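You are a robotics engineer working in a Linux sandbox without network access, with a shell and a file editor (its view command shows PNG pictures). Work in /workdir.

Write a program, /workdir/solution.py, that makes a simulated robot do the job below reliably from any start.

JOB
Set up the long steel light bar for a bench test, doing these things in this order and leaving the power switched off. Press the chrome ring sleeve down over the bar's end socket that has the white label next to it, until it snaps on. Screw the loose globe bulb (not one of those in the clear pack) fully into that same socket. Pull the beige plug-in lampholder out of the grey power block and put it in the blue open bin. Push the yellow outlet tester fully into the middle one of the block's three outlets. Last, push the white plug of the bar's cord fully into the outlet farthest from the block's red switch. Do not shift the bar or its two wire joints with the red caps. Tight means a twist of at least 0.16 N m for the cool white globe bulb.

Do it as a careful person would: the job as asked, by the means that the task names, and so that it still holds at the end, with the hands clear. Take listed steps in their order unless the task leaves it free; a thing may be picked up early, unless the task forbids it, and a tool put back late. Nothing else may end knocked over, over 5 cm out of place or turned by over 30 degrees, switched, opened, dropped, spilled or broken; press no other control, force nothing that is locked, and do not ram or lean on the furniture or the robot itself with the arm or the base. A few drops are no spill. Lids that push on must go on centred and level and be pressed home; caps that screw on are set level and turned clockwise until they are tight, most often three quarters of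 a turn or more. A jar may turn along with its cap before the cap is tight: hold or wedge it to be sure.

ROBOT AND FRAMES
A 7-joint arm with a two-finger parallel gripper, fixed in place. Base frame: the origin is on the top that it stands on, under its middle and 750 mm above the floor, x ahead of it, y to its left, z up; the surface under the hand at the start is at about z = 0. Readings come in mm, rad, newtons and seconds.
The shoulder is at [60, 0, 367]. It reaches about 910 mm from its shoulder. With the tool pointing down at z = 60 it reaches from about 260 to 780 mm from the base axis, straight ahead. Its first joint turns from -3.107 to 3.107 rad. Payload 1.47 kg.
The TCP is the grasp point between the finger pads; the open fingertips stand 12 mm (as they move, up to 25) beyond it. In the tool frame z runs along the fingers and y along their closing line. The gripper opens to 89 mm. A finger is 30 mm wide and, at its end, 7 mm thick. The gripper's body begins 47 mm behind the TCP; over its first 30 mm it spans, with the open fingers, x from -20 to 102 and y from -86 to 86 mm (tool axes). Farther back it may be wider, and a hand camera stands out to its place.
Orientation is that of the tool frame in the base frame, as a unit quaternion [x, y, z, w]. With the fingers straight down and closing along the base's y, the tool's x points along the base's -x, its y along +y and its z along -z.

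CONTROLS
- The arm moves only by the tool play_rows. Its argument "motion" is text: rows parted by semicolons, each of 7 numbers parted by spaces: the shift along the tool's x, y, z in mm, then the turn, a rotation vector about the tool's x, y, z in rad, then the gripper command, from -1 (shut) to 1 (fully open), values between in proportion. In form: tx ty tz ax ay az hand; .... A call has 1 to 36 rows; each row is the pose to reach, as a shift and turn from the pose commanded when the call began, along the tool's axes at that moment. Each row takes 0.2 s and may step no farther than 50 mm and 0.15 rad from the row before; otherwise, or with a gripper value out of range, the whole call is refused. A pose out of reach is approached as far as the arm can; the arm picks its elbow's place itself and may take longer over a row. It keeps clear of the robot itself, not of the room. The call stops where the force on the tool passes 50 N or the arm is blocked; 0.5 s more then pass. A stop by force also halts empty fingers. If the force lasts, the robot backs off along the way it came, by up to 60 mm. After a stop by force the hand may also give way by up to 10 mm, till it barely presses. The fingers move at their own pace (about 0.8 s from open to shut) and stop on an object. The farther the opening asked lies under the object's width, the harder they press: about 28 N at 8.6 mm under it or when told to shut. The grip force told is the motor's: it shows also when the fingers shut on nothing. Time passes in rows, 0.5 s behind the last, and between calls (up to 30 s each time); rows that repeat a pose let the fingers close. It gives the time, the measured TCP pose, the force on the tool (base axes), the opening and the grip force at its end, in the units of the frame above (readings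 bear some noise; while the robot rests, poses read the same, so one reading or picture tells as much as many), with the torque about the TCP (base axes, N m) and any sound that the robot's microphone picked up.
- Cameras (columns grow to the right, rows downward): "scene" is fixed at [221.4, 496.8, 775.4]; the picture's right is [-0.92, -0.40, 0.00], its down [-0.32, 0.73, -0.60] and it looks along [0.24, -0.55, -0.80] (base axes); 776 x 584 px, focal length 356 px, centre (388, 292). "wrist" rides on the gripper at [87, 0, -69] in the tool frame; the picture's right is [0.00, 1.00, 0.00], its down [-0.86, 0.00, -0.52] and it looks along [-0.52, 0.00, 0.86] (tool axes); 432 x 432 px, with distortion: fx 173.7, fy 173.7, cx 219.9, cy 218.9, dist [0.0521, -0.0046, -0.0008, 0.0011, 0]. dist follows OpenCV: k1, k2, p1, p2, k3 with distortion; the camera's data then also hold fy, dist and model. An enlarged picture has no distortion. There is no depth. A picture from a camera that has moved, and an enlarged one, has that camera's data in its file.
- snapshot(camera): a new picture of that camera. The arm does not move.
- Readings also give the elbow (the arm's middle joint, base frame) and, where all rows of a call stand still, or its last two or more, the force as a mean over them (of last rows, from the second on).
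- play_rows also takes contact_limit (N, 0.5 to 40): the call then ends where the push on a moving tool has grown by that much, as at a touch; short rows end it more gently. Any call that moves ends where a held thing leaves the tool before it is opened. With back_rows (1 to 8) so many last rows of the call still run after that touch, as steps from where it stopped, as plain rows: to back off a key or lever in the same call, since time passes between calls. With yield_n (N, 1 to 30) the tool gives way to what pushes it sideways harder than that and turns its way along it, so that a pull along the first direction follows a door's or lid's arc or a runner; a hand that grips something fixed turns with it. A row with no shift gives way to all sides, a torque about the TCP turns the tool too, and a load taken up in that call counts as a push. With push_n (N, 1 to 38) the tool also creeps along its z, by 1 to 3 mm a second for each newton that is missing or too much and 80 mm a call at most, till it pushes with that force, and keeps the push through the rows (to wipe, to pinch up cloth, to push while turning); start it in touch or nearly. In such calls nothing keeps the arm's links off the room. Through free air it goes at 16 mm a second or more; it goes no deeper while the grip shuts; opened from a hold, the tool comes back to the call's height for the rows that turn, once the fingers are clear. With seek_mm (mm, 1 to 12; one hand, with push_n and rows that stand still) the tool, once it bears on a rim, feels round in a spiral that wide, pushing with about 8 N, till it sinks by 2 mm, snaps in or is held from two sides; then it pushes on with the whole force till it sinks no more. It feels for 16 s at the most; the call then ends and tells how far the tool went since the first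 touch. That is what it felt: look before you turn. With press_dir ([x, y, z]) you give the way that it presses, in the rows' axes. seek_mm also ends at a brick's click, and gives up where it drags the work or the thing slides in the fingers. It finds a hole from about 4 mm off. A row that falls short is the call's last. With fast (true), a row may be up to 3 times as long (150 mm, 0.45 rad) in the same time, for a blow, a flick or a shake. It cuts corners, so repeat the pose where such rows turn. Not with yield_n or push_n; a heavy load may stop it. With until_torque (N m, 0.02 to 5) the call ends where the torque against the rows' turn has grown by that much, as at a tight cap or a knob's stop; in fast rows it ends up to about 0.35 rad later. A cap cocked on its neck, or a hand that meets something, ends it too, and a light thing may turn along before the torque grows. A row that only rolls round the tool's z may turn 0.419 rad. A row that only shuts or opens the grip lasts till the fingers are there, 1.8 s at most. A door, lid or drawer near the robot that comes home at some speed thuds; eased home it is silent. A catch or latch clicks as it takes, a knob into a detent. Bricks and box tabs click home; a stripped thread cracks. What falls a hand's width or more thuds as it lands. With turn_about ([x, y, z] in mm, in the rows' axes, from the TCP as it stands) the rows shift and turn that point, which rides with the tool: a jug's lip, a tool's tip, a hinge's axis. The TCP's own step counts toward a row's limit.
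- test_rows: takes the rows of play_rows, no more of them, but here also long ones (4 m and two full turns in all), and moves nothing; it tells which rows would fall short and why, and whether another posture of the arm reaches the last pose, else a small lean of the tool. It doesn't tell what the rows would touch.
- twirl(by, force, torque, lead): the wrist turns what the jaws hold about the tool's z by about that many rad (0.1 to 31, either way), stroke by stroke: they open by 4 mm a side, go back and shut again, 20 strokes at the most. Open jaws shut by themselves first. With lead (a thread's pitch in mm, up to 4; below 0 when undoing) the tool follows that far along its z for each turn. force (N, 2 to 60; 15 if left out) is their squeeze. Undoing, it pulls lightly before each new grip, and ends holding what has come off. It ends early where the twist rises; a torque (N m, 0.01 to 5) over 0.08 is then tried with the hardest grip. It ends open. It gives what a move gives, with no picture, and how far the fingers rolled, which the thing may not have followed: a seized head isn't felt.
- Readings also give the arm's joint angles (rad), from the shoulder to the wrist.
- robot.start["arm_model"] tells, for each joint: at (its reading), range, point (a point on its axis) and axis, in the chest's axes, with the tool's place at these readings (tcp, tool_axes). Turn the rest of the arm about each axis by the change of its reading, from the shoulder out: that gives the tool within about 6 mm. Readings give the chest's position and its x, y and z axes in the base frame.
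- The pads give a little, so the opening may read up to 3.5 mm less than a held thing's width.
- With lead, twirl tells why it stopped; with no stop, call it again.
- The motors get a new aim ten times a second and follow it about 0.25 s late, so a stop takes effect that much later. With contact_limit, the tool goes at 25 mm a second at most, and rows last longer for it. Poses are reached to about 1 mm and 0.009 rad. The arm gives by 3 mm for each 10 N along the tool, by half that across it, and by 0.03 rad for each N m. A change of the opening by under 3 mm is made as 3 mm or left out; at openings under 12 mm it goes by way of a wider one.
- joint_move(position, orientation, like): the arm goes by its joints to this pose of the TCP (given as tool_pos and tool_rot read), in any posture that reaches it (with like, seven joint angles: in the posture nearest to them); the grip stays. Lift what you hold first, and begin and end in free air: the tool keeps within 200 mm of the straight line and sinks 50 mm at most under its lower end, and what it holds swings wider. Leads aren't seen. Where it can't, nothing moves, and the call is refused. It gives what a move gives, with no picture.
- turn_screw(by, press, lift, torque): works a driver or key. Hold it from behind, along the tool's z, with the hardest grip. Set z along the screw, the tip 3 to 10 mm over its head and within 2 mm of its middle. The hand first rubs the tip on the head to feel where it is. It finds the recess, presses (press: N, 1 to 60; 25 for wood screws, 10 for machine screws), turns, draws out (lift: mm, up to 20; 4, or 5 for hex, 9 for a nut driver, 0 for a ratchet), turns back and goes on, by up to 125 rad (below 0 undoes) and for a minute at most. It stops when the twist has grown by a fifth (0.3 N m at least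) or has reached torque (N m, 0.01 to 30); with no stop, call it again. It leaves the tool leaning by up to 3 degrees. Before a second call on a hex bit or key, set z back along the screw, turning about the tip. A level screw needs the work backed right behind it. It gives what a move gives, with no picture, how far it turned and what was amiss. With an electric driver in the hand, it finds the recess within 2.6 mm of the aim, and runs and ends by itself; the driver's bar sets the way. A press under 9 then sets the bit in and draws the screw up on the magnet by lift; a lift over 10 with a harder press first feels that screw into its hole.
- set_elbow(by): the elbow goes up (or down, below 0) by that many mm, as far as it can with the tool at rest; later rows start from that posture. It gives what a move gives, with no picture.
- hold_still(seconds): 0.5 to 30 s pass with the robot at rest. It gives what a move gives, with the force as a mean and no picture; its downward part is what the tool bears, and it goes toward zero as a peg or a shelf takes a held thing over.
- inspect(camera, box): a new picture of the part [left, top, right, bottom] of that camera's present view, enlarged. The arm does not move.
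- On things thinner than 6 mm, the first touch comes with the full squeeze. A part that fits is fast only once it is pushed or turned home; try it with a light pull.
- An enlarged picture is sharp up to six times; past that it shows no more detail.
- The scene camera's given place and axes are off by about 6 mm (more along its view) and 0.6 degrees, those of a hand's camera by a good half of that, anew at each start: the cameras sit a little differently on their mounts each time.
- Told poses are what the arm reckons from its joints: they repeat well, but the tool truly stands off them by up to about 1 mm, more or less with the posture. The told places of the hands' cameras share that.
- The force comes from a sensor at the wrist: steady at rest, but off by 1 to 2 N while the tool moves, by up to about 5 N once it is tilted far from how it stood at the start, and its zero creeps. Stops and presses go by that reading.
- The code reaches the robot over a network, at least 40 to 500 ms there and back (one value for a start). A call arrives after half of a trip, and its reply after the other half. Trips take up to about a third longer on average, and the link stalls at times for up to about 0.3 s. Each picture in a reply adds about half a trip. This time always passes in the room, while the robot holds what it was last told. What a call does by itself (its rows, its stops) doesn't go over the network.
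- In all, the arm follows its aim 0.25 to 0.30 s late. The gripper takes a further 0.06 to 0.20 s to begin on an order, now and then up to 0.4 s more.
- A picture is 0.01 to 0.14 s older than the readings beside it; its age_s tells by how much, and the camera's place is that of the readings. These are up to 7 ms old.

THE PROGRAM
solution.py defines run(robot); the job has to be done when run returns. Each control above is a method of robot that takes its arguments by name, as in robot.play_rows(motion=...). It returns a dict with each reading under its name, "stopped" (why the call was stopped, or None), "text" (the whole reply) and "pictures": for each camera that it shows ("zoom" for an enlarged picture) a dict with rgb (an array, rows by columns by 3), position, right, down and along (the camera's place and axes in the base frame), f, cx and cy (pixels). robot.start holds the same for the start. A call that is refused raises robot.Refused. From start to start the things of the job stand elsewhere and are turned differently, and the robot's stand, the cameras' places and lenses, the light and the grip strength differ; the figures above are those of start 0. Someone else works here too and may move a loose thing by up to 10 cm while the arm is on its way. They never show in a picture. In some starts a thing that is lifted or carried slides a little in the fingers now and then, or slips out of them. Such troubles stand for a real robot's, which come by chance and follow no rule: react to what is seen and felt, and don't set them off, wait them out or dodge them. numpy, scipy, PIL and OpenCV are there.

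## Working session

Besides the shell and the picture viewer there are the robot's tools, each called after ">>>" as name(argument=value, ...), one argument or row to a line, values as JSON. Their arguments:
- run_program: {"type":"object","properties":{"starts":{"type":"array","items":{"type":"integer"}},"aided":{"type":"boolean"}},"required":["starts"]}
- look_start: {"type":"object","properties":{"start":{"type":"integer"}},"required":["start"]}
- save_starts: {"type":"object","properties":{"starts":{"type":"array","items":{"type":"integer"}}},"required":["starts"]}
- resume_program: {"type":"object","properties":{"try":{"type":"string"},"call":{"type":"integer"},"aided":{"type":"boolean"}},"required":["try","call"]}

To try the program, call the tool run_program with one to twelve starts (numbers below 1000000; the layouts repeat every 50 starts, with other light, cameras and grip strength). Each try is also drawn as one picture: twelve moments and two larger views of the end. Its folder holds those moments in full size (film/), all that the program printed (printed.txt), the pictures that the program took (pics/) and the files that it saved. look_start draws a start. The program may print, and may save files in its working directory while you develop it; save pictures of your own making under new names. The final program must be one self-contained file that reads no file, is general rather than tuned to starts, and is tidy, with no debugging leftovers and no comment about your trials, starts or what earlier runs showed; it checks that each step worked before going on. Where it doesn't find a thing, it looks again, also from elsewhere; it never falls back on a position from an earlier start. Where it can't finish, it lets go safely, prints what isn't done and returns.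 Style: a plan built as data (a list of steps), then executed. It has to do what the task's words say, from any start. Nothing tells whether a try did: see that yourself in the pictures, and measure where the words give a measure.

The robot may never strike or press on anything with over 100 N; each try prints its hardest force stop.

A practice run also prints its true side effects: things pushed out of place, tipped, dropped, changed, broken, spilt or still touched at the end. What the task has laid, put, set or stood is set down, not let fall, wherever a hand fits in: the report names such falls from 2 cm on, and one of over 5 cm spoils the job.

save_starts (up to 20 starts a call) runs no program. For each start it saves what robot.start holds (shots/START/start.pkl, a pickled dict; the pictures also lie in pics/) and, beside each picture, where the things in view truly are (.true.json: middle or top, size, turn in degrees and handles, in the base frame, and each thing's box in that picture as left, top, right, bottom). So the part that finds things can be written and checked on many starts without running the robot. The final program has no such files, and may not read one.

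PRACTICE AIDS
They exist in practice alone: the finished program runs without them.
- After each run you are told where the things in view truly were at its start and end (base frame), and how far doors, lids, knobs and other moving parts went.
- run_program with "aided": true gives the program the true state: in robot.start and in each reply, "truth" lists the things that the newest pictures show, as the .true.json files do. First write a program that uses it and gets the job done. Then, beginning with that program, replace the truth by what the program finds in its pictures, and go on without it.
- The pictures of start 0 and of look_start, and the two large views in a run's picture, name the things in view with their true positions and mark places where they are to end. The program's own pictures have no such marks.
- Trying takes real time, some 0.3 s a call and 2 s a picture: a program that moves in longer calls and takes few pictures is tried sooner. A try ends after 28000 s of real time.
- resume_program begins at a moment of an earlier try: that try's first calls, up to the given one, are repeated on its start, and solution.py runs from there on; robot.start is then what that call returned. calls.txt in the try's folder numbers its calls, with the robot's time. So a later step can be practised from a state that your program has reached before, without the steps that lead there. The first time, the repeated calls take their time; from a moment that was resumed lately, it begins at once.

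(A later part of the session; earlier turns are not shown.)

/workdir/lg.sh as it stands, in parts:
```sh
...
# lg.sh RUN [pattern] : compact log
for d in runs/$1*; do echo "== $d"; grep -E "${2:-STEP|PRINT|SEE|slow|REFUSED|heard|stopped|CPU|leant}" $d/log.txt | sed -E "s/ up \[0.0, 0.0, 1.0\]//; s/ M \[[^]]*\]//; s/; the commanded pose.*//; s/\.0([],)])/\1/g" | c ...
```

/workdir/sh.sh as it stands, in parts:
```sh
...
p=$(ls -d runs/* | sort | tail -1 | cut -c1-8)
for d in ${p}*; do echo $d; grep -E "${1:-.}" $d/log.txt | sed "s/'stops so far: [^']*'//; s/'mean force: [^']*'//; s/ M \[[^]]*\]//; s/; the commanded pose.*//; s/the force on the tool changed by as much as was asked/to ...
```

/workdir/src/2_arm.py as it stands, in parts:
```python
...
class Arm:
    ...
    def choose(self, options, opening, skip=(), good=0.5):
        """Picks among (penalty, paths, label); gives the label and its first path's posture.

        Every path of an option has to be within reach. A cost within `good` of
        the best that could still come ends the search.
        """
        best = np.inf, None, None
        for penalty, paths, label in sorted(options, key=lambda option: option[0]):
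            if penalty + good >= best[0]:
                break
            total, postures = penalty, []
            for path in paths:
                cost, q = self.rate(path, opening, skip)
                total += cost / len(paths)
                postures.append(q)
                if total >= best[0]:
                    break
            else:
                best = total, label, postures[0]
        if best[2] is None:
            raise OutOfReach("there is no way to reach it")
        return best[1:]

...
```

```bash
        if match.score < 0.3:
            raise Trouble("the socket is not clearly seen")
        self.set_bar(match.pose)

    def fetch(self, thing, holds, near, then=lambda grasp: []):
        """Finds a thing and takes hold of it, following it if it is moved meanwhile."""
        for _ in range(4):
            self.find(thing, near)
            try:
                self.pick(thing, holds, then)
                return self.memorise_hold()
            except Moved as trouble:
                print(f"Looking again: {trouble}.")
                across = self.hold.pose.R[:, 1]
                holds = [hold._replace(penalty=hold.penalty + abs(hold.pose.R[:, 1] @ across)) for hold in holds]
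        raise Trouble(f"the {thing.name} could not be taken")

    # The sleeve and the bulb

    def press_sleeve(self):
        arm = self.arm
        if self.stands_in(SLEEVE, Pose(self.bar.p + 2.5 * UP)):
            self.pick(SLEEVE, SLEEVE_HOLDS)
            self.memorise_hold()
            self.lift()
        elif not self.load:
            self.find_socket()
            self.fetch(SLEEVE, SLEEVE_HOLDS, self.bar.p)
            self.lift()
        seat = self.carry([(0, pose) for pose in turned(Pose(self.bar.p + 2.5 * UP))], skip=["sockets", "bar"])
        self.line_up(seat, 26)
        arm.listen()
        self.sink_into(seat, 1.5)
        if not arm.heard("snap"):
            # The snap takes more force than the fingers can keep up, so the push is a brisk one.
            run_up, follow = (50, 24) if self.blows else (16, 20)
            self.blows += 1
            arm.line(arm.pose.raised(run_up), stride=10)
            self.check_hold()
            arm.nudge(-(run_up + follow) * UP, fast=run_up + follow > 50)
        if not arm.heard("snap"):
            raise BadHold("the sleeve did not snap on")
        self.let_go()
        self.note(SLEEVE, seat)

    def set_bulb(self):
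        if self.stands_in(BULB, Pose(self.bar.p + 40 * UP)):
            return
        if not self.load:
            self.find_socket()
            self.fetch(BULB, BULB_HOLDS, self.bar.p)
            self.lift()
        seat = self.carry([(0, pose) for pose in turned(Pose(self.bar.p + 44.5 * UP))])
        self.line_up(seat, 25)
        self.sink_into(seat, 2)
        self.arm.nudge(-UP)
        self.screw(min(2.5, 2.7 - self.arm.q[6]), 0.2, until_torque=0.1)
        self.let_go()

    def tighten_bulb(self):
        arm = self.arm
        centre = np.r_[self.bar.p[:2], self.places[BULB.name].p[2]]
        grasps = turned(Pose(centre + 5 * UP, pointing_down(0)))
        grasp, posture = arm.choose([(0, [taking(grasp)], grasp) for grasp in grasps], FULL_OPENING, [BULB.name])
        arm.grip(FULL_OPENING)
        arm.travel(taking(grasp)[0], posture)
        arm.line(grasp, stride=10, touch=5)
        for _ in range(10):
            self.roll(-1.8 - arm.q[6], 0.4)
            arm.settle(Pose(centre + 5 * UP, pointing_down(arm.pose.yaw)))
            arm.grip(70)
            idle, before = arm.moment[2], self.screwed
            arm.nudge(-0.8 * UP)
            stopped = self.screw(3.6, 0.12, until_torque=0.1)
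            while stopped and arm.q[6] < 2.8 and abs(arm.moment[2] - idle) < BULB_TWIST:
                self.screw(0.05, 0.05)
            centre[2] -= (self.screwed - before) * BULB_PITCH / (2 * np.pi)
            self.note(BULB, Pose(centre))
            twist = abs(arm.moment[2] - idle)
            arm.grip(FULL_OPENING)
            if twist >= BULB_TWIST:
                break
        else:
            raise Trouble("the bulb does not get tight")
        arm.line(arm.pose.raised(100), stride=25)

    def roll(self, angle, stride, lead=0.0, **options):
        """Turns the tool about its own axis by so many rad, going down a thread of this lead."""
        angles = np.linspace(0, angle, int(abs(angle) / stride - 1e-6) + 2)[1:]
        return self.arm.play([(0, 0, a * lead / (2 * np.pi), 0, 0, a) for a in angles], **options)

    def screw(self, angle, stride, **options):
        """Turns the bulb down its thread; tells whether that was stopped."""
        before = self.arm.q[6]
        stopped = self.roll(angle, stride, BULB_PITCH, **options)
        self.screwed += self.arm.q[6] - before
        return stopped

    # The lampholder

    def bin_lampholder(self):
        arm = self.arm
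        place = self.find(BIN, self.floor([200, -30, 0]))
        if not self.load:
            self.pull_lampholder()
        tools = [(abs(aside) / 20, Pose(place.p - 25 * UP, pointing_down(place.yaw + flip + aside)))
                 for flip in (0, 180) for aside in (0, 15, -15)]
        seat = self.carry([(cost, tool @ self.held) for cost, tool in tools], skip=[BIN.name])
        if self.track(BIN, place) is None:
            raise Trouble("the bin has moved")
        arm.line(self.tool_for(seat).raised(20), stride=10, touch=4)
        if self.touch_down(seat, beyond=20) > 20:
            raise Trouble("the lampholder met the bin's rim")
        self.let_go()

    def pull_lampholder(self):
        arm = self.arm
        self.pick(LAMPHOLDER, LAMPHOLDER_HOLDS)
        arm.listen()
        arm.line(arm.pose.raised(40), stride=20)
        self.pulled = arm.heard("pop")
        if not self.pulled:
            self.load = None
            raise Trouble("the lampholder did not come out")
        self.lift(40)

    # The tester

    def plug_tester(self):
        seat = self.block @ TESTER_INSERT.seat
        if not self.stands_in(TESTER, seat):
            self.fetch_tester()
            self.carry([(0, seat)], skip=["block"])
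            self.start_in_outlet(TESTER_INSERT)
        self.press_home(TESTER_INSERT)

    def fetch_tester(self):
        """Turns the tester over on the table, a quarter turn at a time, and lifts it ready to go in."""
        near = self.floor([100, 150, 0])
        self.find(TESTER, near)
        for _ in range(12):
            rest = rest_of(TESTER, self.places[TESTER.name])
            holds, goal, moving = TESTER_TURNS[rest]
            try:
                try:
                    self.pick(TESTER, holds)
                except OutOfReach:
                    goal = rest
                    self.pick(TESTER, moving)
            except Moved as trouble:
                print(f"Looking again: {trouble}.")
                self.find(TESTER, near)
                continue
            if goal is None:
                self.memorise_hold()
                return self.lift()
            self.lift()
            self.lay(goal, TESTER_TURNS[goal][0])
        raise Trouble("the tester could not be turned over")

    def start_in_outlet(self, insert):
        """Puts the held thing's prongs into an outlet, far enough for it to stand there."""
        arm, seat = self.arm, self.block @ insert.seat
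        self.line_up(seat, insert.prongs + 6)
        arm.listen()
        if self.touch_down(seat, force=3, beyond=0) > insert.prongs - 3:
            arm.play(np.zeros((3, 6)), push_n=10, seek_mm=5, press_dir=(-UP @ arm.pose.R).tolist())
        arm.press(13)
        height = arm.pose.p[2] - self.tool_for(seat).p[2]
        arm.nudge(3 * UP)
        if height > insert.prongs - 5:
            raise Trouble(f"the {self.load.name} did not find the slots")
        self.let_go()

    def press_home(self, insert):
        """Presses with the fingertips on the back of a thing that stands in an outlet till it snaps in."""
        arm, seat = self.arm, self.block @ insert.seat
        if not arm.heard("snap"):
            back = seat([-insert.back, 0, 0])
            clearance = self.places[insert.thing.name].p[2] - seat.p[2] + 4
            options = []
            for azimuth, tilt in grid(range(0, 360, 90), (0, 8, -8, 16, -16, 24, -24)):
                tool = Pose(back, pointing_down(self.block.yaw + azimuth, tilt)).backed(tip_length(0))
                if insert.opening == 0:
                    tool = tool.moved(15 * np.sign(tool.R[2, 0]) * tool.R[:, 0] * (tilt != 0))
                if insert.opening == 0 or azimuth % 180:
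                    options.append((abs(tilt) / 10, [[tool.raised(70), tool]], tool))
            tool, posture = arm.choose(options, insert.opening, [insert.thing.name])
            arm.grip(insert.opening)
            arm.travel(tool.raised(70), posture)
            arm.settle(tool.raised(70))
            arm.line(tool.raised(clearance), stride=10, touch=4)
            arm.grip(0)
            arm.line(tool.raised(-3), stride=2, touch=3)
            arm.press(46)
            arm.line(arm.pose.raised(12), stride=6)
            arm.grip(insert.opening)
            arm.line(tool.raised(70), stride=15)
        if not arm.heard("snap"):
            raise Trouble(f"the {insert.thing.name} did not snap in")
        self.note(insert.thing, seat)

    # The cord and its plug

    def cross_bar(self):
        """Takes the plug low over the bar, to the side from which the cord can be drawn out."""
        def crossing(grasp):
            flip = 180 * (grasp.R[:, 0] @ self.places[PLUG.name].R[:, 0] < 0)
            ahead = [stop for stop in PLUG_CROSSING[:-1] if stop[0] > self.bar.local(grasp.p)[0] + 20]
            return [self.arm.leant(self.by_bar(x, y, 33), pointing_down(self.bar.yaw + heading + flip))
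                    for x, y, heading in [*ahead, PLUG_CROSSING[-1]]]

        if not self.load:
            self.fetch(PLUG, PLUG_FROM_ABOVE, self.by_bar(-195, 135), crossing)
            self.lift(25)
        self.tow(crossing(self.arm.pose))
        carried = self.arm.pose @ self.held
        self.set_down(standing(*carried.p[:2], PLUG.rests[0].p[2], carried.yaw))

    def pay_out(self):
        """Carries the cord's far strand out beyond the red caps, so that the plug draws on slack and not on them."""
        arm = self.arm
        while self.slack < CORD_SLACK - 50:
            self.look_at(self.by_bar(-175, 90), 240, slant=0)
            view = self.eye.zoom(self.by_bar(-175, 90), 110)
            options = []
            for y in 40, 65, 90, 115:
                guess = Pose(self.by_bar(-185, y), turn(UP, 10) @ self.bar.R)
                strand = fit(CORD, [view], guess, (50, 0, 0, 0, 0, 35), 2, axes=self.bar.R)[0]
                if strand.score > 0.35 and self.room.gap_to("stand", strand.pose.p) > 25:
                    options += self.cord_ways(strand.pose)
            (grasp, way), posture = arm.choose(options, 36)
            arm.travel(grasp.raised(80), posture)
            arm.grip(36)
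            arm.line(grasp.raised(15), stride=20)
            arm.line(grasp.raised(-6), stride=2, touch=3)
            arm.nudge(0.7 * UP)
            arm.grip(0)
            for pose in [arm.pose.raised(20), *way, way[-1].raised(-24)]:
                before = arm.pose.p
                if abs(arm.width - CORD_WIDTH) > 2.5 or arm.line(pose, stride=15):
                    arm.grip(36)
                    raise Trouble("the cord is not in the fingers")
                self.slack += norm((arm.pose.p - before)[:2])
            arm.grip(36)
            arm.line(arm.pose.raised(100), stride=25)

    def cord_ways(self, strand):
        """Options for taking the cord at a place and carrying it along its loop; the more slack, the better."""
        arm, options = self.arm, []
        for flip in 0, 180:
            R = pointing_down(strand.yaw + 90 + flip)
            grasp = arm.leant(strand.p, R, R[:, 1])
            way = []
            for x, y, heading in CORD_LOOP:
                way.append(arm.leant(self.by_bar(x, y, 32), pointing_down(self.bar.yaw + heading + flip)))
                missing = CORD_SLACK - self.slack - norm((way[-1].p - grasp.p)[:2])
                path = [grasp.raised(80), grasp, *way, way[-1].raised(-24), way[-1].raised(76)]
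                if missing > -30:
                    options.append((abs(missing) / 40, [path], (grasp, list(way))))
        return options

    def plug_cord(self):
        seat = self.block @ PLUG_INSERT.seat

        def drawing(tool, held=PLUG_INSERTING[0].pose.inverse()):
            ahead = [self.by_bar(x, y, 60) for x, y in PLUG_DRAWING if y < self.bar.local(tool.p)[1] - 20]
            return curve(tool, ahead, (seat @ held.inverse()).raised(45))

        if not self.stands_in(PLUG, seat):
            if not self.load:
                self.fetch(PLUG, PLUG_INSERTING, self.by_bar(108, 80), lambda grasp: drawing(grasp.raised(35)))
                self.lift(35)
            self.tow(drawing(self.arm.pose, self.held))
            self.start_in_outlet(PLUG_INSERT)
        self.press_home(PLUG_INSERT)

    # Ending, and getting out of trouble

    def stand_clear(self):
        self.arm.grip(60)
        self.overlook(0)

    def recover(self, afresh):
        """After trouble: brings the hand up; to begin afresh, lays down what it holds."""
        arm = self.arm
        del arm.refused[:-2]
        if not self.still_held():
            arm.line(arm.pose.raised(max(0.0, 170 - arm.pose.p[2])), stride=15)
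            return
        arm.line(arm.pose.raised(max(0.0, 110 - (arm.pose @ self.held).p[2])), stride=10)
        if self.load is TESTER or afresh and self.load is not LAMPHOLDER:
            self.lay(rest_of(self.load, self.places[self.load.name]))


Step = namedtuple("Step", "title action tries")


def build_plan(job):
    return [
        Step("find the power block and the light bar", job.survey, 2),
        Step("measure the outlets", job.learn_mount, 2),
        Step("find the bin, the tester and the bulb", job.find_loose_things, 2),
        Step("press the sleeve onto the labelled socket", job.press_sleeve, 6),
        Step("set the bulb in that socket", job.set_bulb, 6),
        Step("screw the bulb tight", job.tighten_bulb, 3),
        Step("move the lampholder from the block to the bin", job.bin_lampholder, 6),
        Step("push the tester into the middle outlet", job.plug_tester, 8),
        Step("bring the plug across the bar", job.cross_bar, 5),
        Step("pay out slack cord", job.pay_out, 5),
        Step("push the plug into the outlet farthest from the switch", job.plug_cord, 6),
        Step("take the hand away", job.stand_clear, 2),
    ]


def carry_out(job, step):
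    """Does a step, with its further tries; tells whether it is done."""
    for attempt in range(step.tries):
        try:
            step.action()
            return True
        except Trouble as trouble:
            print(f"While trying to {step.title}: {trouble}.")
            afresh = isinstance(trouble, BadHold) or attempt % 3 == 2
        try:
            job.recover(afresh)
        except Trouble as trouble:
            print(f"While clearing up: {trouble}.")
    return False


def run(robot):
    job = Job(robot)
    plan = build_plan(job)
    for index, step in enumerate(plan):
        if not carry_out(job, step):
            print("Not done:", "; ".join(left.title for left in plan[index:]))
            return
    print("The job is done.")
E
python - <<'E'
s=open('/workdir/src/4_things.py').read()
s=s.replace('''LABEL_UP, LABEL_DOWN = lying(0, 13.5), lying(180, 13.5)
''','''LABEL_UP, LABEL_DOWN = lying(0, 13.5), lying(180, 13.5)
ON_ONE_SIDE, ON_OTHER_SIDE = lying(90, 15.5), lying(-90, 15.5)
''').replace("ON_ITS_END, lying(90, 15.5), lying(-90, 15.5)]","ON_ITS_END, ON_ONE_SIDE, ON_OTHER_SIDE]")
open('/workdir/src/4_things.py','w').write(s)
s=open('/workdir/dev.py').read()
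s=s.replace("""            elif 'tool_pos' in r:""","""                caps = [(t['name'][:5], t['centre'][:2]) for t in r.get('truth') or [] if 'splice' in t['name'] and 'centre' in t]
                if caps and _JOB[0].bar is not None and _STATES and max(_STATES) >= 8: log('   CAPS', [(n, _JOB[0].bar.local([*c, 0])[:2].round().tolist()) for n, c in caps])
            elif 'tool_pos' in r:""")
s=s.replace("    return _carry(job, step)","    r = _carry(job, step)\n    if i == 5: log('NOTE screwed %.1f' % job.screwed)\n    if i >= 8 and SCENE: rec.snapshot(camera='scene')\n    return r").replace("RESUME = None;","SCENE = True; RESUME = None;")
open('/workdir/dev.py','w').write(s)
E
rm -f hooks.py; ./build.sh dev
```

```text
1742 solution.py
```

>>> run_program(
  starts=[0,9,2],
  aided=true,
)

```text
start 0: the program ran to its end; ended at 619 s after 387 calls; force stops 0; side effects: none; picture: runs/053_start0/film.png
truly, at the start (base frame, mm): fourth lampholder middle [279.0, 203.0, 17.0], turned to 0.0 degrees (shut -2.0, open 2.0); plug-in lampholder middle [240.0, -295.0, 53.0], turned -90.0 degrees; parts bin top [442.0, -271.0, 4.0], turned -6.0 degrees; outlet tester middle [328.0, -91.0, 14.0], turned -107.0 degrees; middle bench outlet middle [240.0, -245.0, 31.0], turned -90.0 degrees; extension cord plug middle [71.0, 320.0, 8.0], turned -91.0 degrees; left bench outlet middle [240.0, -195.0, 31.0], turned -90.0 degrees; test button middle [250.0, -334.0, 42.0], slid to -0.0 (shut 0.0, open 3.0); battery cap middle [325.0, -177.0, 10.0], turned 99.0 degrees; voltage pen middle [335.0, -250.0, 9.0], turned 99.0 degrees; reset button middle [230.0, -334.0, 42.0], slid to -0.0 (shut 0.0, open 3.0); parts bin middle [442.0, -271.0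, 38.0], turned -6.0 degrees; power block switch middle [240.0, -392.0, 44.0], turned to -12.0 degrees (shut -12.0, open 12.0); dimmer knob middle [240.0, -463.0, 47.0], turned to 135.0 degrees (shut -135.0, open 135.0); cool white globe bulb middle [440.0, 50.0, 50.0], turned -90.0 degrees; cross screwdriver middle [345.0, -475.0, 15.0], turned -84.0 degrees
truly, at the end (base frame, mm): plug-in lampholder middle [446.0, -269.0, 33.0], turned -36.0 degrees; parts bin top [444.0, -271.0, 4.0], turned -6.0 degrees; extension cord plug middle [71.0, 320.0, 8.0], turned -91.0 degrees; extension cord middle [169.0, 252.0, 5.0]; split cord end middle [188.0, 288.0, 2.0], turned -90.0 degrees; neutral cord tail middle [181.0, 335.0, 3.0]; white wire splice middle [172.0, 385.0, 7.0], turned -151.0 degrees; live cord tail middle [197.0, 351.0, 3.0]; wire nut middle [167.0, 395.0, 7.0], turned -151.0 degrees; white lead middle [244.0, 367.0, 30.0]; black lead middle [251.0, 363.0, 34.0]; wire nut middle [177.0, 418.0, 7.0], turned -126.0 degrees; black wire splice middle [186.0, 412.0, 7.0], turned -126.0 degrees; cool white globe bulb middle [281.0, 205.0, 66.0], turned 136.0 degrees; third lampholder middle [265.0, 349.0, 17.0], turned to -0.0 degrees (shut -2.0, open 2.0); vanity light bar middle [257.0, 421.0, 10.0], turned -84.0 degrees
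truly, parts that move: fourth lampholder turns from -2 (shut) to 2 (open) degrees: 0 at the start, -0.2 to 0 on the way, -0.2 at the end; test button slides from 0 (shut) to 3 (open) mm: -0 at the start, -0 to -0 on the way, -0 at the end; reset button slides from 0 (shut) to 3 (open) mm: -0 at the start, -0 to -0 on the way, -0 at the end; power block switch turns from -12 (shut) to 12 (open) degrees: -12 at the start, -12 to -12 on the way, -12 at the end; dimmer knob turns from -135 (shut) to 135 (open) degrees: 135 at the start, 135 to 135 on the way, 135 at the end; third lampholder turns from -2 (shut) to 2 (open) degrees: 0 at the start, 0 to 0 on the way, -0 at the end; desk lamp shade turns from 0 (shut) to 30 (open) degrees: -0 at the start, -0 to -0 on the way, -0 at the end; voltage pen button slides from 0 (shut) to 2 (open) mm: -0 at the start, -0 to -0 on the way, -0 at the end
While trying to push the tester into the middle outlet: there is no free way for the arm.
While trying to push the tester into the middle outlet: the tester did not find the slots.
While trying to bring the plug across the bar: there is no way to reach it.
While trying to bring the plug across the bar: there is no way to reach it.
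While trying to bring the plug across the bar: there is no way to reach it.
While trying to bring the plug across the bar: there is no way to reach it.
While trying to bring the plug across the bar: there is no way to reach it.
Not done: bring the plug across the bar; pay out slack cord; push the plug into the outlet farthest from the switch; take the hand away

start 9: the program ran to its end; ended at 327 s after 197 calls; force stops 0; side effects: none; picture: runs/053_start9/film.png
truly, at the start (base frame, mm): fourth lampholder middle [229.0, 253.0, 17.0], turned to 0.0 degrees (shut -2.0, open 2.0); plug-in lampholder middle [190.0, -245.0, 53.0], turned -90.0 degrees; parts bin top [410.0, -342.0, 4.0], turned -166.0 degrees; outlet tester middle [278.0, -41.0, 14.0], turned -107.0 degrees; middle bench outlet middle [190.0, -195.0, 31.0], turned -90.0 degrees; extension cord plug middle [21.0, 370.0, 8.0], turned -91.0 degrees; left bench outlet middle [190.0, -145.0, 31.0], turned -90.0 degrees; cool white globe bulb middle [390.0, 100.0, 50.0], turned -90.0 degrees; packed mirror middle [573.0, 407.0, 280.0], turned -90.0 degrees; mounting crossbar middle [325.0, 259.0, 1.0], turned -111.0 degrees; chrome socket sleeve middle [398.0, 327.0, 11.0], turned -90.0 degrees
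truly, at the end (base frame, mm): fourth lampholder middle [230.0, 255.0, 17.0], turned to -0.2 degrees (shut -2.0, open 2.0); plug-in lampholder middle [410.0, -335.0, 33.0], turned -15.0 degrees; parts bin top [410.0, -342.0, 4.0], turned -166.0 degrees; outlet tester middle [278.0, -41.0, 14.0], turned -107.0 degrees; middle bench outlet middle [190.0, -195.0, 31.0], turned -90.0 degrees; extension cord plug middle [21.0, 370.0, 8.0], turned -91.0 degrees; left bench outlet middle [190.0, -145.0, 31.0], turned -90.0 degrees; battery cap middle [275.0, -127.0, 10.0], turned 99.0 degrees; voltage pen middle [285.0, -200.0, 9.0], turned 99.0 degrees; insulation offcut middle [530.0, -140.0, 16.0], turned 108.0 degrees; insulation offcut middle [522.0, -170.0, 16.0], turned 108.0 degrees; parts dish middle [540.0, -155.0, 21.0], turned -90.0 degrees; cool white globe bulb middle [230.0, 255.0, 66.0], turned -84.0 degrees; insulation offcut middle [556.0, -138.0, 16.0], turned 108.0 degrees; insulation offcut middle [552.0, -165.0, 16.0], turned 108.0 degrees; chrome socket sleeve middle [230.0, 255.0, 33.0], turned -88.0 degrees
truly, parts that move: fourth lampholder turns from -2 (shut) to 2 (open) degrees: 0 at the start, -0.2 to 0 on the way, -0.2 at the end; desk lamp shade turns from 0 (shut) to 30 (open) degrees: -0 at the start, -0 to -0 on the way, -0 at the end; third lampholder turns from -2 (shut) to 2 (open) degrees: 0 at the start, 0 to 0 on the way, 0 at the end; test button slides from 0 (shut) to 3 (open) mm: -0 at the start, -0 to -0 on the way, -0 at the end; power block switch turns from -12 (shut) to 12 (open) degrees: -12 at the start, -12 to -12 on the way, -12 at the end; dimmer knob turns from -135 (shut) to 135 (open) degrees: 135 at the start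, 135 to 135 on the way, 135 at the end; reset button slides from 0 (shut) to 3 (open) mm: -0 at the start, -0 to -0 on the way, -0 at the end; voltage pen button slides from 0 (shut) to 2 (open) mm: -0 at the start, -0 to -0 on the way, -0 at the end
While trying to set the bulb in that socket: there is no free way for the arm.
While trying to push the tester into the middle outlet: there is no way to reach it.
While trying to push the tester into the middle outlet: there is no way to reach it.
While trying to push the tester into the middle outlet: there is no way to reach it.
While trying to push the tester into the middle outlet: there is no way to reach it.
While trying to push the tester into the middle outlet: there is no way to reach it.
While trying to push the tester into the middle outlet: there is no way to reach it.
While trying to push the tester into the middle outlet: there is no way to reach it.
While trying to push the tester into the middle outlet: there is no way to reach it.
Not done: push the tester into the middle outlet; bring the plug across the bar; pay out slack cord; push the plug into the outlet farthest from the switch; take the hand away

start 2: the program ran to its end; ended at 658 s after 423 calls; force stops 1, the hardest at 51 N; side effects: none; picture: runs/053_start2/film.png
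truly, at the start (base frame, mm): fourth lampholder middle [279.0, 603.0, 17.0], turned to 0.0 degrees (shut -2.0, open 2.0); plug-in lampholder middle [240.0, 105.0, 53.0], turned -90.0 degrees; parts bin top [423.0, 158.0, 4.0], turned 178.0 degrees; outlet tester middle [329.0, 309.0, 14.0], turned -107.0 degrees; middle bench outlet middle [240.0, 155.0, 31.0], turned -90.0 degrees; extension cord plug middle [71.0, 720.0, 8.0], turned -91.0 degrees; left bench outlet middle [240.0, 205.0, 31.0], turned -90.0 degrees; battery cap middle [325.0, 223.0, 10.0], turned 99.0 degrees; voltage pen middle [335.0, 150.0, 9.0], turned 99.0 degrees; reset button middle [230.0, 66.0, 42.0], slid to -0.0 (shut 0.0, open 3.0); parts bin middle [423.0, 158.0, 38.0], turned 178.0 degrees; cool white globe bulb middle [440.0, 450.0, 50.0], turned -90.0 degrees; power block switch middle [240.0, 8.0, 44.0], turned to -12.0 degrees (shut -12.0, open 12.0)
truly, at the end (base frame, mm): fourth lampholder middle [281.0, 604.0, 17.0], turned to -0.2 degrees (shut -2.0, open 2.0); plug-in lampholder middle [424.0, 191.0, 22.0], turned -122.0 degrees; parts bin top [423.0, 158.0, 4.0], turned 178.0 degrees; outlet tester middle [237.0, 154.0, 60.0], turned -90.0 degrees; middle bench outlet middle [240.0, 155.0, 31.0], turned -90.0 degrees; extension cord plug middle [71.0, 720.0, 8.0], turned -91.0 degrees; left bench outlet middle [240.0, 205.0, 31.0], turned -90.0 degrees; extension cord middle [169.0, 652.0, 5.0]; split cord end middle [188.0, 688.0, 2.0], turned -90.0 degrees; neutral cord tail middle [181.0, 735.0, 3.0]; white wire splice middle [173.0, 785.0, 7.0], turned -152.0 degrees; wire nut middle [168.0, 795.0, 7.0], turned -152.0 degrees; live cord tail middle [197.0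, 751.0, 3.0]; wire nut middle [179.0, 818.0, 7.0], turned -127.0 degrees; white lead middle [244.0, 767.0, 30.0]; black wire splice middle [187.0, 812.0, 7.0], turned -127.0 degrees
truly, parts that move: fourth lampholder turns from -2 (shut) to 2 (open) degrees: 0 at the start, -0.2 to 0 on the way, -0.2 at the end; reset button slides from 0 (shut) to 3 (open) mm: -0 at the start, -0 to -0 on the way, -0 at the end; power block switch turns from -12 (shut) to 12 (open) degrees: -12 at the start, -12 to -12 on the way, -12 at the end; dimmer knob turns from -135 (shut) to 135 (open) degrees: 135 at the start, 135 to 135 on the way, 135 at the end; test button slides from 0 (shut) to 3 (open) mm: -0 at the start, -0 to -0 on the way, -0 at the end; glass cleaner trigger turns from 0 (shut) to 20 (open) degrees: -0 at the start, -0 to -0 on the way, -0 at the end; voltage pen button slides from 0 (shut) to 2 (open) mm: -0 at the start, -0 to -0 on the way, -0 at the end; third lampholder turns from -2 (shut) to 2 (open) degrees: 0 at the start, 0 to 0 on the way, -0 at the end
While trying to push the tester into the middle outlet: the tester did not find the slots.
While trying to push the tester into the middle outlet: the tester did not find the slots.
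While trying to push the tester into the middle outlet: the tester did not find the slots.
While trying to push the tester into the middle outlet: the tester did not snap in.
While trying to bring the plug across the bar: there is no way to reach it.
While trying to bring the plug across the bar: there is no way to reach it.
While trying to bring the plug across the bar: there is no way to reach it.
While trying to bring the plug across the bar: there is no way to reach it.
While trying to bring the plug across the bar: there is no way to reach it.
Not done: bring the plug across the bar; pay out slack cord; push the plug into the outlet farthest from the switch; take the hand away
```

```bash
cd /workdir && for d in runs/053_start0 runs/053_start2; do echo == $d; grep -E "start_in_outlet|press_home|PRINT|HELD tester|SLID|NOTE|stands_in|SEE OUTLETS" $d/log.txt | grep -v "joint\|pic " | sed -E "s/; the commanded pose.*//; s/ q \[[^]]*\]//; s/plug_tester>//; s/play_ //; s/stopped in row/stop/; s/the force on the tool changed by as much as was asked//; s/ up \[0.0, 0.0, 1.0\]//" | cut -c1-190 | awk 'NR>5' | head -${N:-48}; done
```

```text
== runs/053_start0
   SLID sleeve [ 0.1 -1.1 -3.9] deg 2.8 down [-0.  0.  1.]
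   SLID bulb [-0.  -0.   2.1] deg 0.0 down [-0. -0.  1.]
NOTE screwed 14.3
PRINT While trying to push the tester into the middle outlet: there is no free way for the arm.
   HELD tester true [-0.2  0.4 -1.4] 90 seen [-6.9 -0.3 11.3] deg -14.3 down [-0.9  0.   0.5]
#275 start_in_outlet>line_up>line t438 [ 251.2 -244.9  117.9] F [-0.4 -0.7 -0.3] M [0.09, -0.05, -0.03] w 32.0 
   HELD tester true [-0.9  0.1  0.8] 0 seen [-1.3 -0.5  1.9] deg 1.4 down [ 0.5 -0.   0.9]
   SLID tester [  2.3  -0.1 -10.9] deg 15.8 down [ 0.5 -0.   0.9]
#277 start_in_outlet>line_up>line t441 [ 248.7 -244.8   97. ] F [-0.9 -0.3 -0.2] M [0.04, -0.09, -0.01] w 32.0 
#278 start_in_outlet>touch_down>line t442 [ 248.4 -244.6   96.4] F [-0.6 -0.4  0.1] M [0.05, -0.05, -0.04] w 32.0 ["stop 3: 
#279 start_in_outlet t459 [ 253.1 -243.6   93. ] F [-5.4  3.8  9.7] M [0.3, 0.46, -0.19] w 32.0 ['the tool went since the first touch: [4.5, 1.3, -3.1]']
#280 start_in_outlet>press>nudge t460 [ 253.5 -243.9   92.7] F [-6.4  5.2 15.7] M [0.29, 0.65, -0.19] w 32.0 
#281 start_in_outlet>press>nudge t461 [ 254.4 -243.7   92.1] F [-4.6  5.2 20.1] M [0.33, 0.69, -0.24] w 32.0 
#282 start_in_outlet>press>nudge t462 [ 254.8 -243.8   91.8] F [-3.6  4.6 20.8] M [0.26, 0.7, -0.22] w 32.0 
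#283 start_in_outlet>press>nudge t463 [ 255.3 -244.    91.3] F [-1.8  5.9 22.8] M [0.23, 0.71, -0.22] w 32.0 
#284 start_in_outlet>nudge t464 [ 254.9 -244.2   91.6] F [-1.2  4.2 14.6] M [0.18, 0.42, -0.2] w 32.0 
PRINT While trying to push the tester into the middle outlet: the tester did not find the slots.
   HELD tester true [-0.2  0.  -1.3] 90 seen [-1.1 -0.5  2.4] deg 3.2 down [-0.9  0.   0.5]
#331 start_in_outlet>line_up>line t534 [ 250.8 -244.8  117.2] F [-0.8 -0.4 -0.3] M [0.05, -0.1, 0.0] w 32.0 
   HELD tester true [-4.4  0.1  2.4] 1 seen [-4.9 -0.6  3.7] deg 0.9 down [ 0.5 -0.   0.9]
   SLID tester [-3.7 -0.1  1.3] deg 2.3 down [ 0.5 -0.   0.9]
#333 start_in_outlet>line_up>line t537 [ 253.4 -244.2  107.3] F [-1.  -0.4 -0.4] M [0.05, -0.11, -0.02] w 32.0 
#334 start_in_outlet>touch_down>line t538 [ 253.7 -244.6  101.7] F [-0.2  0.  -0.7] M [0.0, -0.07, 0.01] w 32.0 ["stop 5: 
#335 start_in_outlet t548 [ 254.8 -244.2   91.6] F [-0.4  0.   0.6] M [0.0, -0.08, -0.05] w 32.0 ['the tool went since the first touch: [0.8, 0.6, -5.1]', 'stop 3: it sank and bears again, o
#336 start_in_outlet>press>nudge t549 [ 255.  -244.4   91.5] F [-1.2  0.6  5.9] M [0.09, 0.05, -0.08] w 32.0 
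#337 start_in_outlet>press>nudge t550 [ 255.3 -244.2   91.1] F [-2.   0.6 10.7] M [0.01, 0.22, -0.06] w 32.0 
#338 start_in_outlet>press>nudge t551 [ 255.2 -244.2   90.8] F [-1.4  1.4 13.1] M [0.11, 0.21, -0.09] w 32.0 
#339 start_in_outlet>press>nudge t552 [ 255.2 -244.2   90.8] F [-1.4  1.5 14.5] M [0.13, 0.23, -0.11] w 32.0 
#340 start_in_outlet>nudge t552 [ 255.  -244.2   90.8] F [-0.8  0.9  8.4] M [0.05, 0.09, -0.09] w 32.0 
#341 start_in_outlet>let_go>grip t554 [ 255.  -244.2   90.8] F [-0.9 -0.1 -0.1] M [0.0, -0.1, 0.01] w 52.6 
#342 start_in_outlet>let_go>line t556 [ 278.6 -243.2  134.9] F [-1.  -0.5 -0.1] M [0.05, -0.09, -0.04] w 52.6 
#343 start_in_outlet>let_go>line t557 [ 278.5 -242.5  195. ] F [-0.9 -0.5 -0.3] M [0.06, -0.07, -0.02] w 52.6 
#344 press_home>grip t559 [ 278.6 -242.8  194.8] F [-0.8 -0.7 -0.1] M [0.09, -0.07, -0.03] w 0.0 
#347 press_home>line t564 [ 237.  -244.5  130.3] F [-0.3  0.2  0. ] M [-0.02, -0.04, 0.0] w 0.0 
#348 press_home>grip t565 [ 237.1 -244.5  130.5] F [-0.3  0.4 -0.3] M [-0.06, -0.04, 0.0] w 0.0 
#349 press_home>line t567 [ 237.7 -244.6  125.3] F [-0.2 -0.5  0.5] M [0.07, -0.01, -0.01] w 0.0 ["stop 5: 
#350 press_home>press>nudge t568 [ 237.8 -245.2  125.2] F [-0.6  0.4  4.7] M [0.03, 0.0, -0.01] w 0.0 
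#351 press_home>press>nudge t568 [ 238.7 -246.5  125. ] F [ 0.5  1.3 10.6] M [-0.04, 0.01, 0.0] w 0.0 
#352 press_home>press>nudge t569 [ 238.7 -246.5  124.8] F [ 0.3  0.2 14.8] M [0.02, 0.0, 0.0] w 0.0 
#353 press_home>press>nudge t570 [ 239.  -246.3  124.1] F [ 0.   0.1 18.8] M [0.05, -0.05, 0.0] w 0.0 
#354 press_home>press>nudge t571 [ 239.1 -246.5  123.7] F [ 0.9  0.4 23.2] M [0.01, 0.04, 0.0] w 0.0 
#355 press_home>press>nudge t572 [ 239.  -246.3  123.2] F [ 0.9  0.9 27.6] M [-0.05, 0.04, 0.0] w 0.0 
#356 press_home>press>nudge t573 [ 236.7 -244.1  118.8] F [-0.9  2.2 25.6] M [0.11, 0.03, 0.01] w 0.0 ['heard: snap']
#357 press_home>line t574 [ 236.  -243.8  130.7] F [-0.1  0.  -0.7] M [0.01, -0.01, 0.0] w 0.0 
#358 press_home>grip t575 [ 236.3 -243.9  130.6] F [-0.1 -0.2  0.1] M [0.04, -0.02, 0.0] w 0.0 
#359 press_home>line t577 [ 236.3 -244.5  187.8] F [-0.5 -0.4  0.3] M [0.06, -0.08, 0.0] w 0.0 
PRINT While trying to bring the plug across the bar: there is no way to reach it.
PRINT While trying to bring the plug across the bar: there is no way to reach it.
== runs/053_start2
NOTE screwed 11.1
   HELD tester true [-0.9 -0.5 -2.7] 90 seen [-0.7  0.2  1.4] deg 5.6 down [-0.9  0.   0.5]
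#229 start_in_outlet>line_up>line t352 [251.6 154.8 117.1] F [0.8 0.1 0. ] M [-0.03, 0.08, 0.01] w 32.0 
   HELD tester true [-0.2 -0.2 -2.5] 0 seen [ 0.7  0.3 -1.9] deg 3.0 down [0.5 0.  0.9]
   SLID tester [ 1.5  0.1 -3.2] deg 2.5 down [0.5 0.  0.9]
#231 start_in_outlet>line_up>line t355 [248.3 154.3 106.2] F [ 0.6  0.3 -0.1] M [-0.04, 0.07, 0.02] w 32.0 
#232 start_in_outlet>touch_down>line t356 [248.  154.9  99.7] F [0.8 0.2 0.5] M [-0.04, 0.07, 0.02] w 32.0 ["stop 5: 
#233 start_in_outlet t374 [253.4 152.9  99.9] F [1.9 2.9 8.7] M [0.14, 0.28, -0.05] w 32.0 ['the tool went since the first touch: [5.2, -2.3, 0.2]']
#234 start_in_outlet>press>nudge t374 [253.6 152.8  99.8] F [ 0.7  2.3 14.7] M [0.11, 0.4, -0.04] w 32.0 
#235 start_in_outlet>press>nudge t375 [254.3 152.6  99.5] F [-0.4  1.7 21.3] M [0.08, 0.63, -0.04] w 32.0 
#236 start_in_outlet>press>nudge t376 [254.1 152.8  99.6] F [ 1.   0.1 21.8] M [-0.01, 0.53, -0.01] w 32.0 
#237 start_in_outlet>nudge t377 [253.6 152.8  99.7] F [ 2.5  0.2 15.5] M [0.04, 0.31, -0.03] w 32.0 
PRINT While trying to push the tester into the middle outlet: the tester did not find the slots.
   HELD tester true [-0.7 -0.4 -2.4] 90 seen [-3.1  1.   5.5] deg 3.0 down [-0.9  0.   0.5]
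#270 start_in_outlet>line_up>line t427 [251.4 155.  117.8] F [0.9 0.2 0.1] M [-0.04, 0.09, 0.02] w 32.0 
   HELD tester true [-1.  -0.1 -1.6] 0 seen [-0.3  0.4 -1. ] deg 2.9 down [ 0.5 -0.   0.9]
   SLID tester [ 2.9 -0.6 -6.5] deg 0.2 down [ 0.5 -0.   0.9]
#272 start_in_outlet>line_up>line t429 [246.  153.7 103.9] F [ 1.3  0.4 -0.3] M [-0.07, 0.17, 0.03] w 32.0 
#273 start_in_outlet>touch_down>line t431 [246.4 153.9  99.3] F [1.  0.  0.4] M [-0.04, 0.09, 0.02] w 32.0 ["stop 4: 
#274 start_in_outlet t447 [253.6 161.7  99.4] F [1.7 0.3 6.6] M [-0.04, 0.23, 0.02] w 32.0 ['the tool went since the first touch: [6.7, 7.6, 0.0]']
#275 start_in_outlet>press>nudge t448 [253.7 161.7  99.3] F [ 1.4  0.1 12.8] M [-0.06, 0.34, 0.03] w 32.0 
#276 start_in_outlet>press>nudge t448 [254.  161.7  99.2] F [ 0.7 -0.2 18.7] M [-0.1, 0.51, 0.03] w 32.0 
#277 start_in_outlet>press>nudge t449 [254.  161.8  98.9] F [ 0.2 -0.4 22.2] M [-0.13, 0.63, 0.04] w 32.0 
#278 start_in_outlet>nudge t450 [253.7 161.7  99. ] F [ 0.5  0.  13.2] M [-0.04, 0.36, 0.02] w 32.0 
PRINT While trying to push the tester into the middle outlet: the tester did not find the slots.
   HELD tester true [-0.6  0.5 -2.2] 90 seen [-4.9  0.5  7.6] deg 2.7 down [-0.9 -0.   0.5]
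#311 start_in_outlet>line_up>line t500 [251.9 154.4 117.5] F [ 1.   0.2 -0.2] M [-0.05, 0.13, 0.01] w 32.0 
   HELD tester true [-0.4 -0.5 -2. ] 0 seen [ 0.1 -0.  -1. ] deg 2.7 down [0.5 0.  0.9]
   SLID tester [ 5.  -0.5 -8.7] deg 0.0 down [0.5 0.  0.9]
#313 start_in_outlet>line_up>line t502 [243.4 154.4 102.7] F [ 0.7  0.3 -0.1] M [-0.04, 0.06, 0.02] w 32.0 
#314 start_in_outlet>touch_down>line t504 [243.9 154.2  98.9] F [1.1 0.2 0.5] M [-0.03, 0.1, 0.02] w 32.0 ["stop 4: 
#315 start_in_outlet t511 [250.8 156.6  98.9] F [ 1.8 -0.4  4. ] M [-0.05, 0.07, 0.01] w 32.0 ['the tool went since the first touch: [6.7, 2.4, 0.0]']
#316 start_in_outlet>press>nudge t512 [251.2 156.7  98.7] F [ 0.4 -0.8 13. ] M [-0.05, 0.35, 0.04] w 32.0 
#317 start_in_outlet>press>nudge t513 [251.2 156.8  98.7] F [ 1.3 -2.3 16.2] M [-0.18, 0.37, 0.06] w 32.0 
#318 start_in_outlet>press>nudge t514 [251.3 156.9  98.7] F [ 1.2 -2.8 19.4] M [-0.22, 0.44, 0.07] w 32.0 
#319 start_in_outlet>nudge t515 [250.9 156.9  98.8] F [ 2.  -2.2 10.4] M [-0.14, 0.21, 0.05] w 32.0 
PRINT While trying to push the tester into the middle outlet: the tester did not find the slots.
   HELD tester true [-0.4 -0.2 -1.8] 90 seen [-2.1  0.9  4.2] deg 2.7 down [-0.9  0.   0.5]
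#352 start_in_outlet>line_up>line t564 [251.3 154.6 117.4] F [ 0.4 -0.2 -0.2] M [0.01, 0.05, -0.01] w 32.0 
   HELD tester true [-0.9 -0.5 -1.7] 0 seen [ 0.2  0.7 -0.1] deg 2.1 down [ 0.5 -0.   0.9]
   SLID tester [ 2.4 -0.3 -4.3] deg 0.5 down [ 0.5 -0.   0.9]
#354 start_in_outlet>line_up>line t566 [247.1 154.2 104.5] F [ 0.5  0.  -0.1] M [-0.02, 0.06, 0.0] w 32.0 
#355 start_in_outlet>touch_down>line t568 [247.7 154.5  99.5] F [ 0.8 -0.2  0.5] M [-0.04, 0.1, 0.01] w 32.0 ["stop 5: 
#356 start_in_outlet t573 [249.9 154.3  89.1] F [1.  0.5 0.6] M [0.02, 0.04, 0.02] w 32.0 ['the tool went since the first touch: [1.6, -0.1, -10.3]', 'stop 3: it sank and bears again, or is 
#357 start_in_outlet>press>nudge t574 [250.1 154.5  89. ] F [ 0.  -0.7  7.1] M [0.01, 0.18, 0.01] w 32.0 
#358 start_in_outlet>press>nudge t575 [250.2 154.5  88.6] F [-0.7 -1.  12.1] M [-0.08, 0.35, 0.06] w 32.0 
#359 start_in_outlet>press>nudge t576 [250.2 154.5  88.5] F [-0.1 -0.8 12.7] M [-0.03, 0.38, 0.04] w 32.0 
#360 start_in_outlet>press>nudge t577 [250.2 154.5  88.1] F [-0.7 -0.8 15.5] M [-0.06, 0.39, 0.04] w 32.0 
```

```bash
cd /workdir && grep -E "HELD (sleeve|bulb)|SLID (sleeve|bulb)|SEE SOCKET" runs/053*/log.txt | sed -E "s/runs.053_start//; s/.log.txt//; s/ up \[0.0, 0.0, 1.0\]//; s/yaw 6//; s/, None, None//" | cut -c1-130; grep -E "sink_into|press_sleeve>(nudge|line )" runs/053*/log.txt | sed -E "s/runs.053_start//; s/.log.txt//; s/; the commanded pose.*//; s/ q \[[^]]*\]//; s/play_ //; s/stopped in row/stop/; s/the force on the tool changed by as much as was asked//" | cut -c1-150
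```

```text
0:   SEE SOCKET 0.54 [279.4 204.   41.5] yaw 7 TRUE [([279.0, 203.0, 17.0])]
0:   HELD sleeve true [0.3 0.1 0. ] 0 seen [-0.   0.   1.9] deg 2.6 down [-0.  0.  1.]
0:   HELD sleeve true [ 0.2 -0.4 -1.9] 0 seen [ 0.  -1.1 -2.1] deg -0.2 down [-0.  0.  1.]
0:   SLID sleeve [ 0.1 -1.1 -3.9] deg 2.8 down [-0.  0.  1.]
0:   SEE SOCKET 0.54 [280.9 204.4  41.5] yaw 7 TRUE [([281.0, 203.0, 17.0])]
0:   HELD bulb true [-0.6  0.5  0. ] 0 seen [ 0.  -0.7  0.1] deg -0.0 down [0. 0. 1.]
0:   HELD bulb true [ 0.  -0.6  2.2] 3 seen [-0.  -0.8  2.2] deg -0.0 down [-0. -0.  1.]
0:   SLID bulb [-0.  -0.   2.1] deg 0.0 down [-0. -0.  1.]
2:   SEE SOCKET 0.67 [280.7 603.3  41.5]  TRUE [([279.0, 603.0, 17.0])]
2:   HELD sleeve true [ 0.1 -0.3  0. ] 0 seen [-0.2  0.3  0.3] deg 3.7 down [-0.5  0.   0.9]
2:   HELD sleeve true [1.  0.5 0.2] 0 seen [-0.7  1.3  1.2] deg 4.3 down [-0.5  0.   0.9]
2:   SEE SOCKET 0.55 [281.7 603.6  41.5]  TRUE [([280.0, 603.0, 17.0])]
2:   HELD bulb true [-1.3 -0.1  0. ] 0 seen [-0.   0.8 -0.2] deg -0.0 down [ 0. -0.  1.]
2:   HELD bulb true [-1.8 -0.8  0.8] 0 seen [0.  0.8 0.1] deg -0.0 down [ 0. -0.  1.]
9:   SEE SOCKET 0.63 [229.3 254.2  41.5]  TRUE [([229.0, 253.0, 17.0])]
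9:   HELD sleeve true [-0.1  0.4  0. ] 0 seen [-0.  -0.2  0.2] deg -1.3 down [-0. -0.  1.]
9:   HELD sleeve true [-0.3  0.3  0.1] 0 seen [-0.  -0.1  0.1] deg -0.6 down [-0. -0.  1.]
9:   SEE SOCKET 0.43 [232.  257.8  41.5]  TRUE [([230.0, 253.0, 17.0])]
9:   SEE SOCKET 0.63 [230.  254.6  41.5]  TRUE [([230.0, 253.0, 17.0])]
9:   HELD bulb true [-1.8  0.5 -0. ] 0 seen [-0.  -0.4  0.1] deg 0.0 down [-0. -0.  1.]
9:   HELD bulb true [-1.  -0.4  0.8] 0 seen [-0.  -0.6  0.3] deg 0.0 down [-0. -0.  1.]
0:#65 press_sleeve>sink_into>touch_down>line t99 [280.3 203.1  54.4] F [0.3 0.3 1.6] M [-0.05, 0.0, 0.0] w 48.8 ["stop 13: 
0:#66 press_sleeve>line t100 [280.1 202.8  70.6] F [-0.2  0.2 -0.1] M [-0.01, -0.02, 0.01] w 48.8 
0:#67 press_sleeve>nudge t101 [281.3 203.8  40.2] F [-1.4 -2.6 18.5] M [-0.08, -0.02, 0.01] w 48.8 ['heard: snap']
0:#92 set_bulb>sink_into>settle>line t131 [280.3 204.8 118. ] F [-0.3  0.4 -0.6] M [-0.05, -0.03, 0.01] w 76.8 
0:#93 set_bulb>sink_into>touch_down>line t133 [281.  204.8 109. ] F [-0.2 -0.1  0.3] M [-0.03, 0.01, 0.0] w 76.8 ["stop 7: 
0:#94 set_bulb>sink_into>nudge t134 [280.7 204.7 114. ] F [-0.3  0.1 -0.7] M [-0.02, -0.04, 0.0] w 76.8 
0:#95 set_bulb>sink_into>settle>line t135 [281.9 203.9 113.6] F [-0.2  0.2 -0.8] M [-0.02, -0.02, 0.0] w 76.8 
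0:#96 set_bulb>sink_into>touch_down>line t136 [282.4 204.3 108.7] F [-0.3 -0.3  0.6] M [0.02, -0.03, 0.01] w 76.8 ["stop 4: 
0:#97 set_bulb>sink_into>nudge t137 [282.5 204.1 113.8] F [-0.7  0.  -0.9] M [0.0, -0.09, 0.01] w 76.8 
0:#98 set_bulb>sink_into>settle>line t138 [279.8 205.5 113.6] F [-0.1  0.2 -0.6] M [-0.03, -0.02, -0.01] w 76.8 
0:#99 set_bulb>sink_into>touch_down>line t140 [279.9 205.4 108.7] F [-0.3 -0.4  0.3] M [0.05, -0.03, -0.01] w 76.8 ["stop 5: 
0:#100 set_bulb>sink_into>nudge t140 [279.6 205.1 113.4] F [-0.1 -0.1 -0.9] M [0.01, -0.02, -0.01] w 76.8 
0:#101 set_bulb>sink_into>settle>line t141 [280.7 202.6 113. ] F [ 0.2 -0.3 -0.9] M [0.05, 0.04, -0.01] w 76.8 
0:#102 set_bulb>sink_into>touch_down>line t143 [281.3 201.9 102.3] F [-0.2 -0.6 -0.7] M [0.04, -0.04, 0.0] w 76.8 ["stop 8: 
0:#103 set_bulb>sink_into>nudge t144 [280.8 202.3 107.6] F [-0.3 -0.1 -0.7] M [0.0, -0.03, 0.01] w 76.8 
0:#104 set_bulb>sink_into>settle>line t145 [281.3 205.9 107.6] F [ 1.3 -2.9  0.3] M [-0.09, -0.08, 0.01] w 76.8 
0:#105 set_bulb>sink_into>touch_down>line t148 [281.5 207.   94.2] F [-0.2 -0.6  0. ] M [0.02, -0.02, 0.01] w 76.8 ["stop 9: 
2:#73 press_sleeve>sink_into>touch_down>line t99 [280.5 602.8  55.2] F [-0.9  0.2  0.5] M [-0.03, -0.09, -0.04] w 49.5 ["stop 15: 
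2:#74 press_sleeve>line t100 [280.5 602.8  71.5] F [-0.6  0.  -0.1] M [0.01, -0.06, -0.02] w 49.5 
2:#75 press_sleeve>nudge t101 [281.6 604.6  47.2] F [-3.2 -6.7 19.1] M [-0.22, 0.0, -0.12] w 49.5 ['heard: snap']
2:#99 set_bulb>sink_into>settle>line t130 [282.  603.3 116.2] F [ 0.1  0.1 -0.4] M [-0.01, 0.01, 0.01] w 76.8 
2:#100 set_bulb>sink_into>touch_down>line t134 [281.5 603.6  90.3] F [-0.1  0.3  0.2] M [-0.11, -0.08, 0.0] w 76.8 ["stop 16: 
9:#63 press_sleeve>sink_into>touch_down>line t89 [228.9 254.1  62.4] F [-0.3 -0.3  0. ] M [0.05, -0.06, 0.01] w 49.6 ["stop 11: 
9:#64 press_sleeve>sink_into>nudge t90 [229.  254.5  67.7] F [-0.3 -0.6 -0.2] M [0.09, -0.04, 0.0] w 49.6 
9:#65 press_sleeve>sink_into>settle>line t91 [230.7 254.4  68.2] F [-0.2 -0.4 -0.2] M [0.06, -0.04, 0.01] w 49.6 
9:#66 press_sleeve>sink_into>touch_down>line t93 [230.5 254.4  62.3] F [-0.3 -0.6  0. ] M [0.11, 0.0, 0.0] w 49.2 ["stop 5: 
9:#67 press_sleeve>sink_into>nudge t94 [230.9 254.9  67.8] F [-0.2 -0.3 -0.2] M [0.06, -0.03, 0.01] w 49.2 
9:#68 press_sleeve>sink_into>settle>line t95 [228.9 255.6  67.7] F [-0.1 -0.5 -0.3] M [0.09, -0.02, 0.01] w 49.2 
9:#69 press_sleeve>sink_into>touch_down>line t96 [229.2 254.5  61.5] F [ 0.  -0.5  0.2] M [0.06, -0.01, 0.01] w 49.2 ["stop 5: 
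9:#70 press_sleeve>sink_into>nudge t97 [228.9 255.6  66.2] F [-0.2 -0.2 -0.4] M [0.04, -0.04, -0.01] w 49.2 
9:#71 press_sleeve>sink_into>settle>line t98 [229.4 253.2  65.8] F [-0.2 -0.7 -0.2] M [0.11, -0.04, 0.0] w 49.2 
9:#72 press_sleeve>sink_into>touch_down>line t100 [229.3 253.6  56.1] F [-0.4 -0.7  0.8] M [0.12, -0.03, 0.0] w 49.2 ["stop 7: 
9:#73 press_sleeve>line t102 [229.2 253.4  71.9] F [-0.1 -0.3 -0.1] M [0.06, -0.04, 0.0] w 49.2 
9:#74 press_sleeve>nudge t102 [230.7 255.6  42. ] F [-1.2 -2.2 18.9] M [0.04, 0.05, -0.2] w 49.2 ['heard: snap']
9:#110 set_bulb>sink_into>touch_down>line t153 [229.9 254.5  90.4] F [ 0.2 -1.1  1. ] M [0.14, 0.07, 0.0] w 76.8 ["stop 15: 
```

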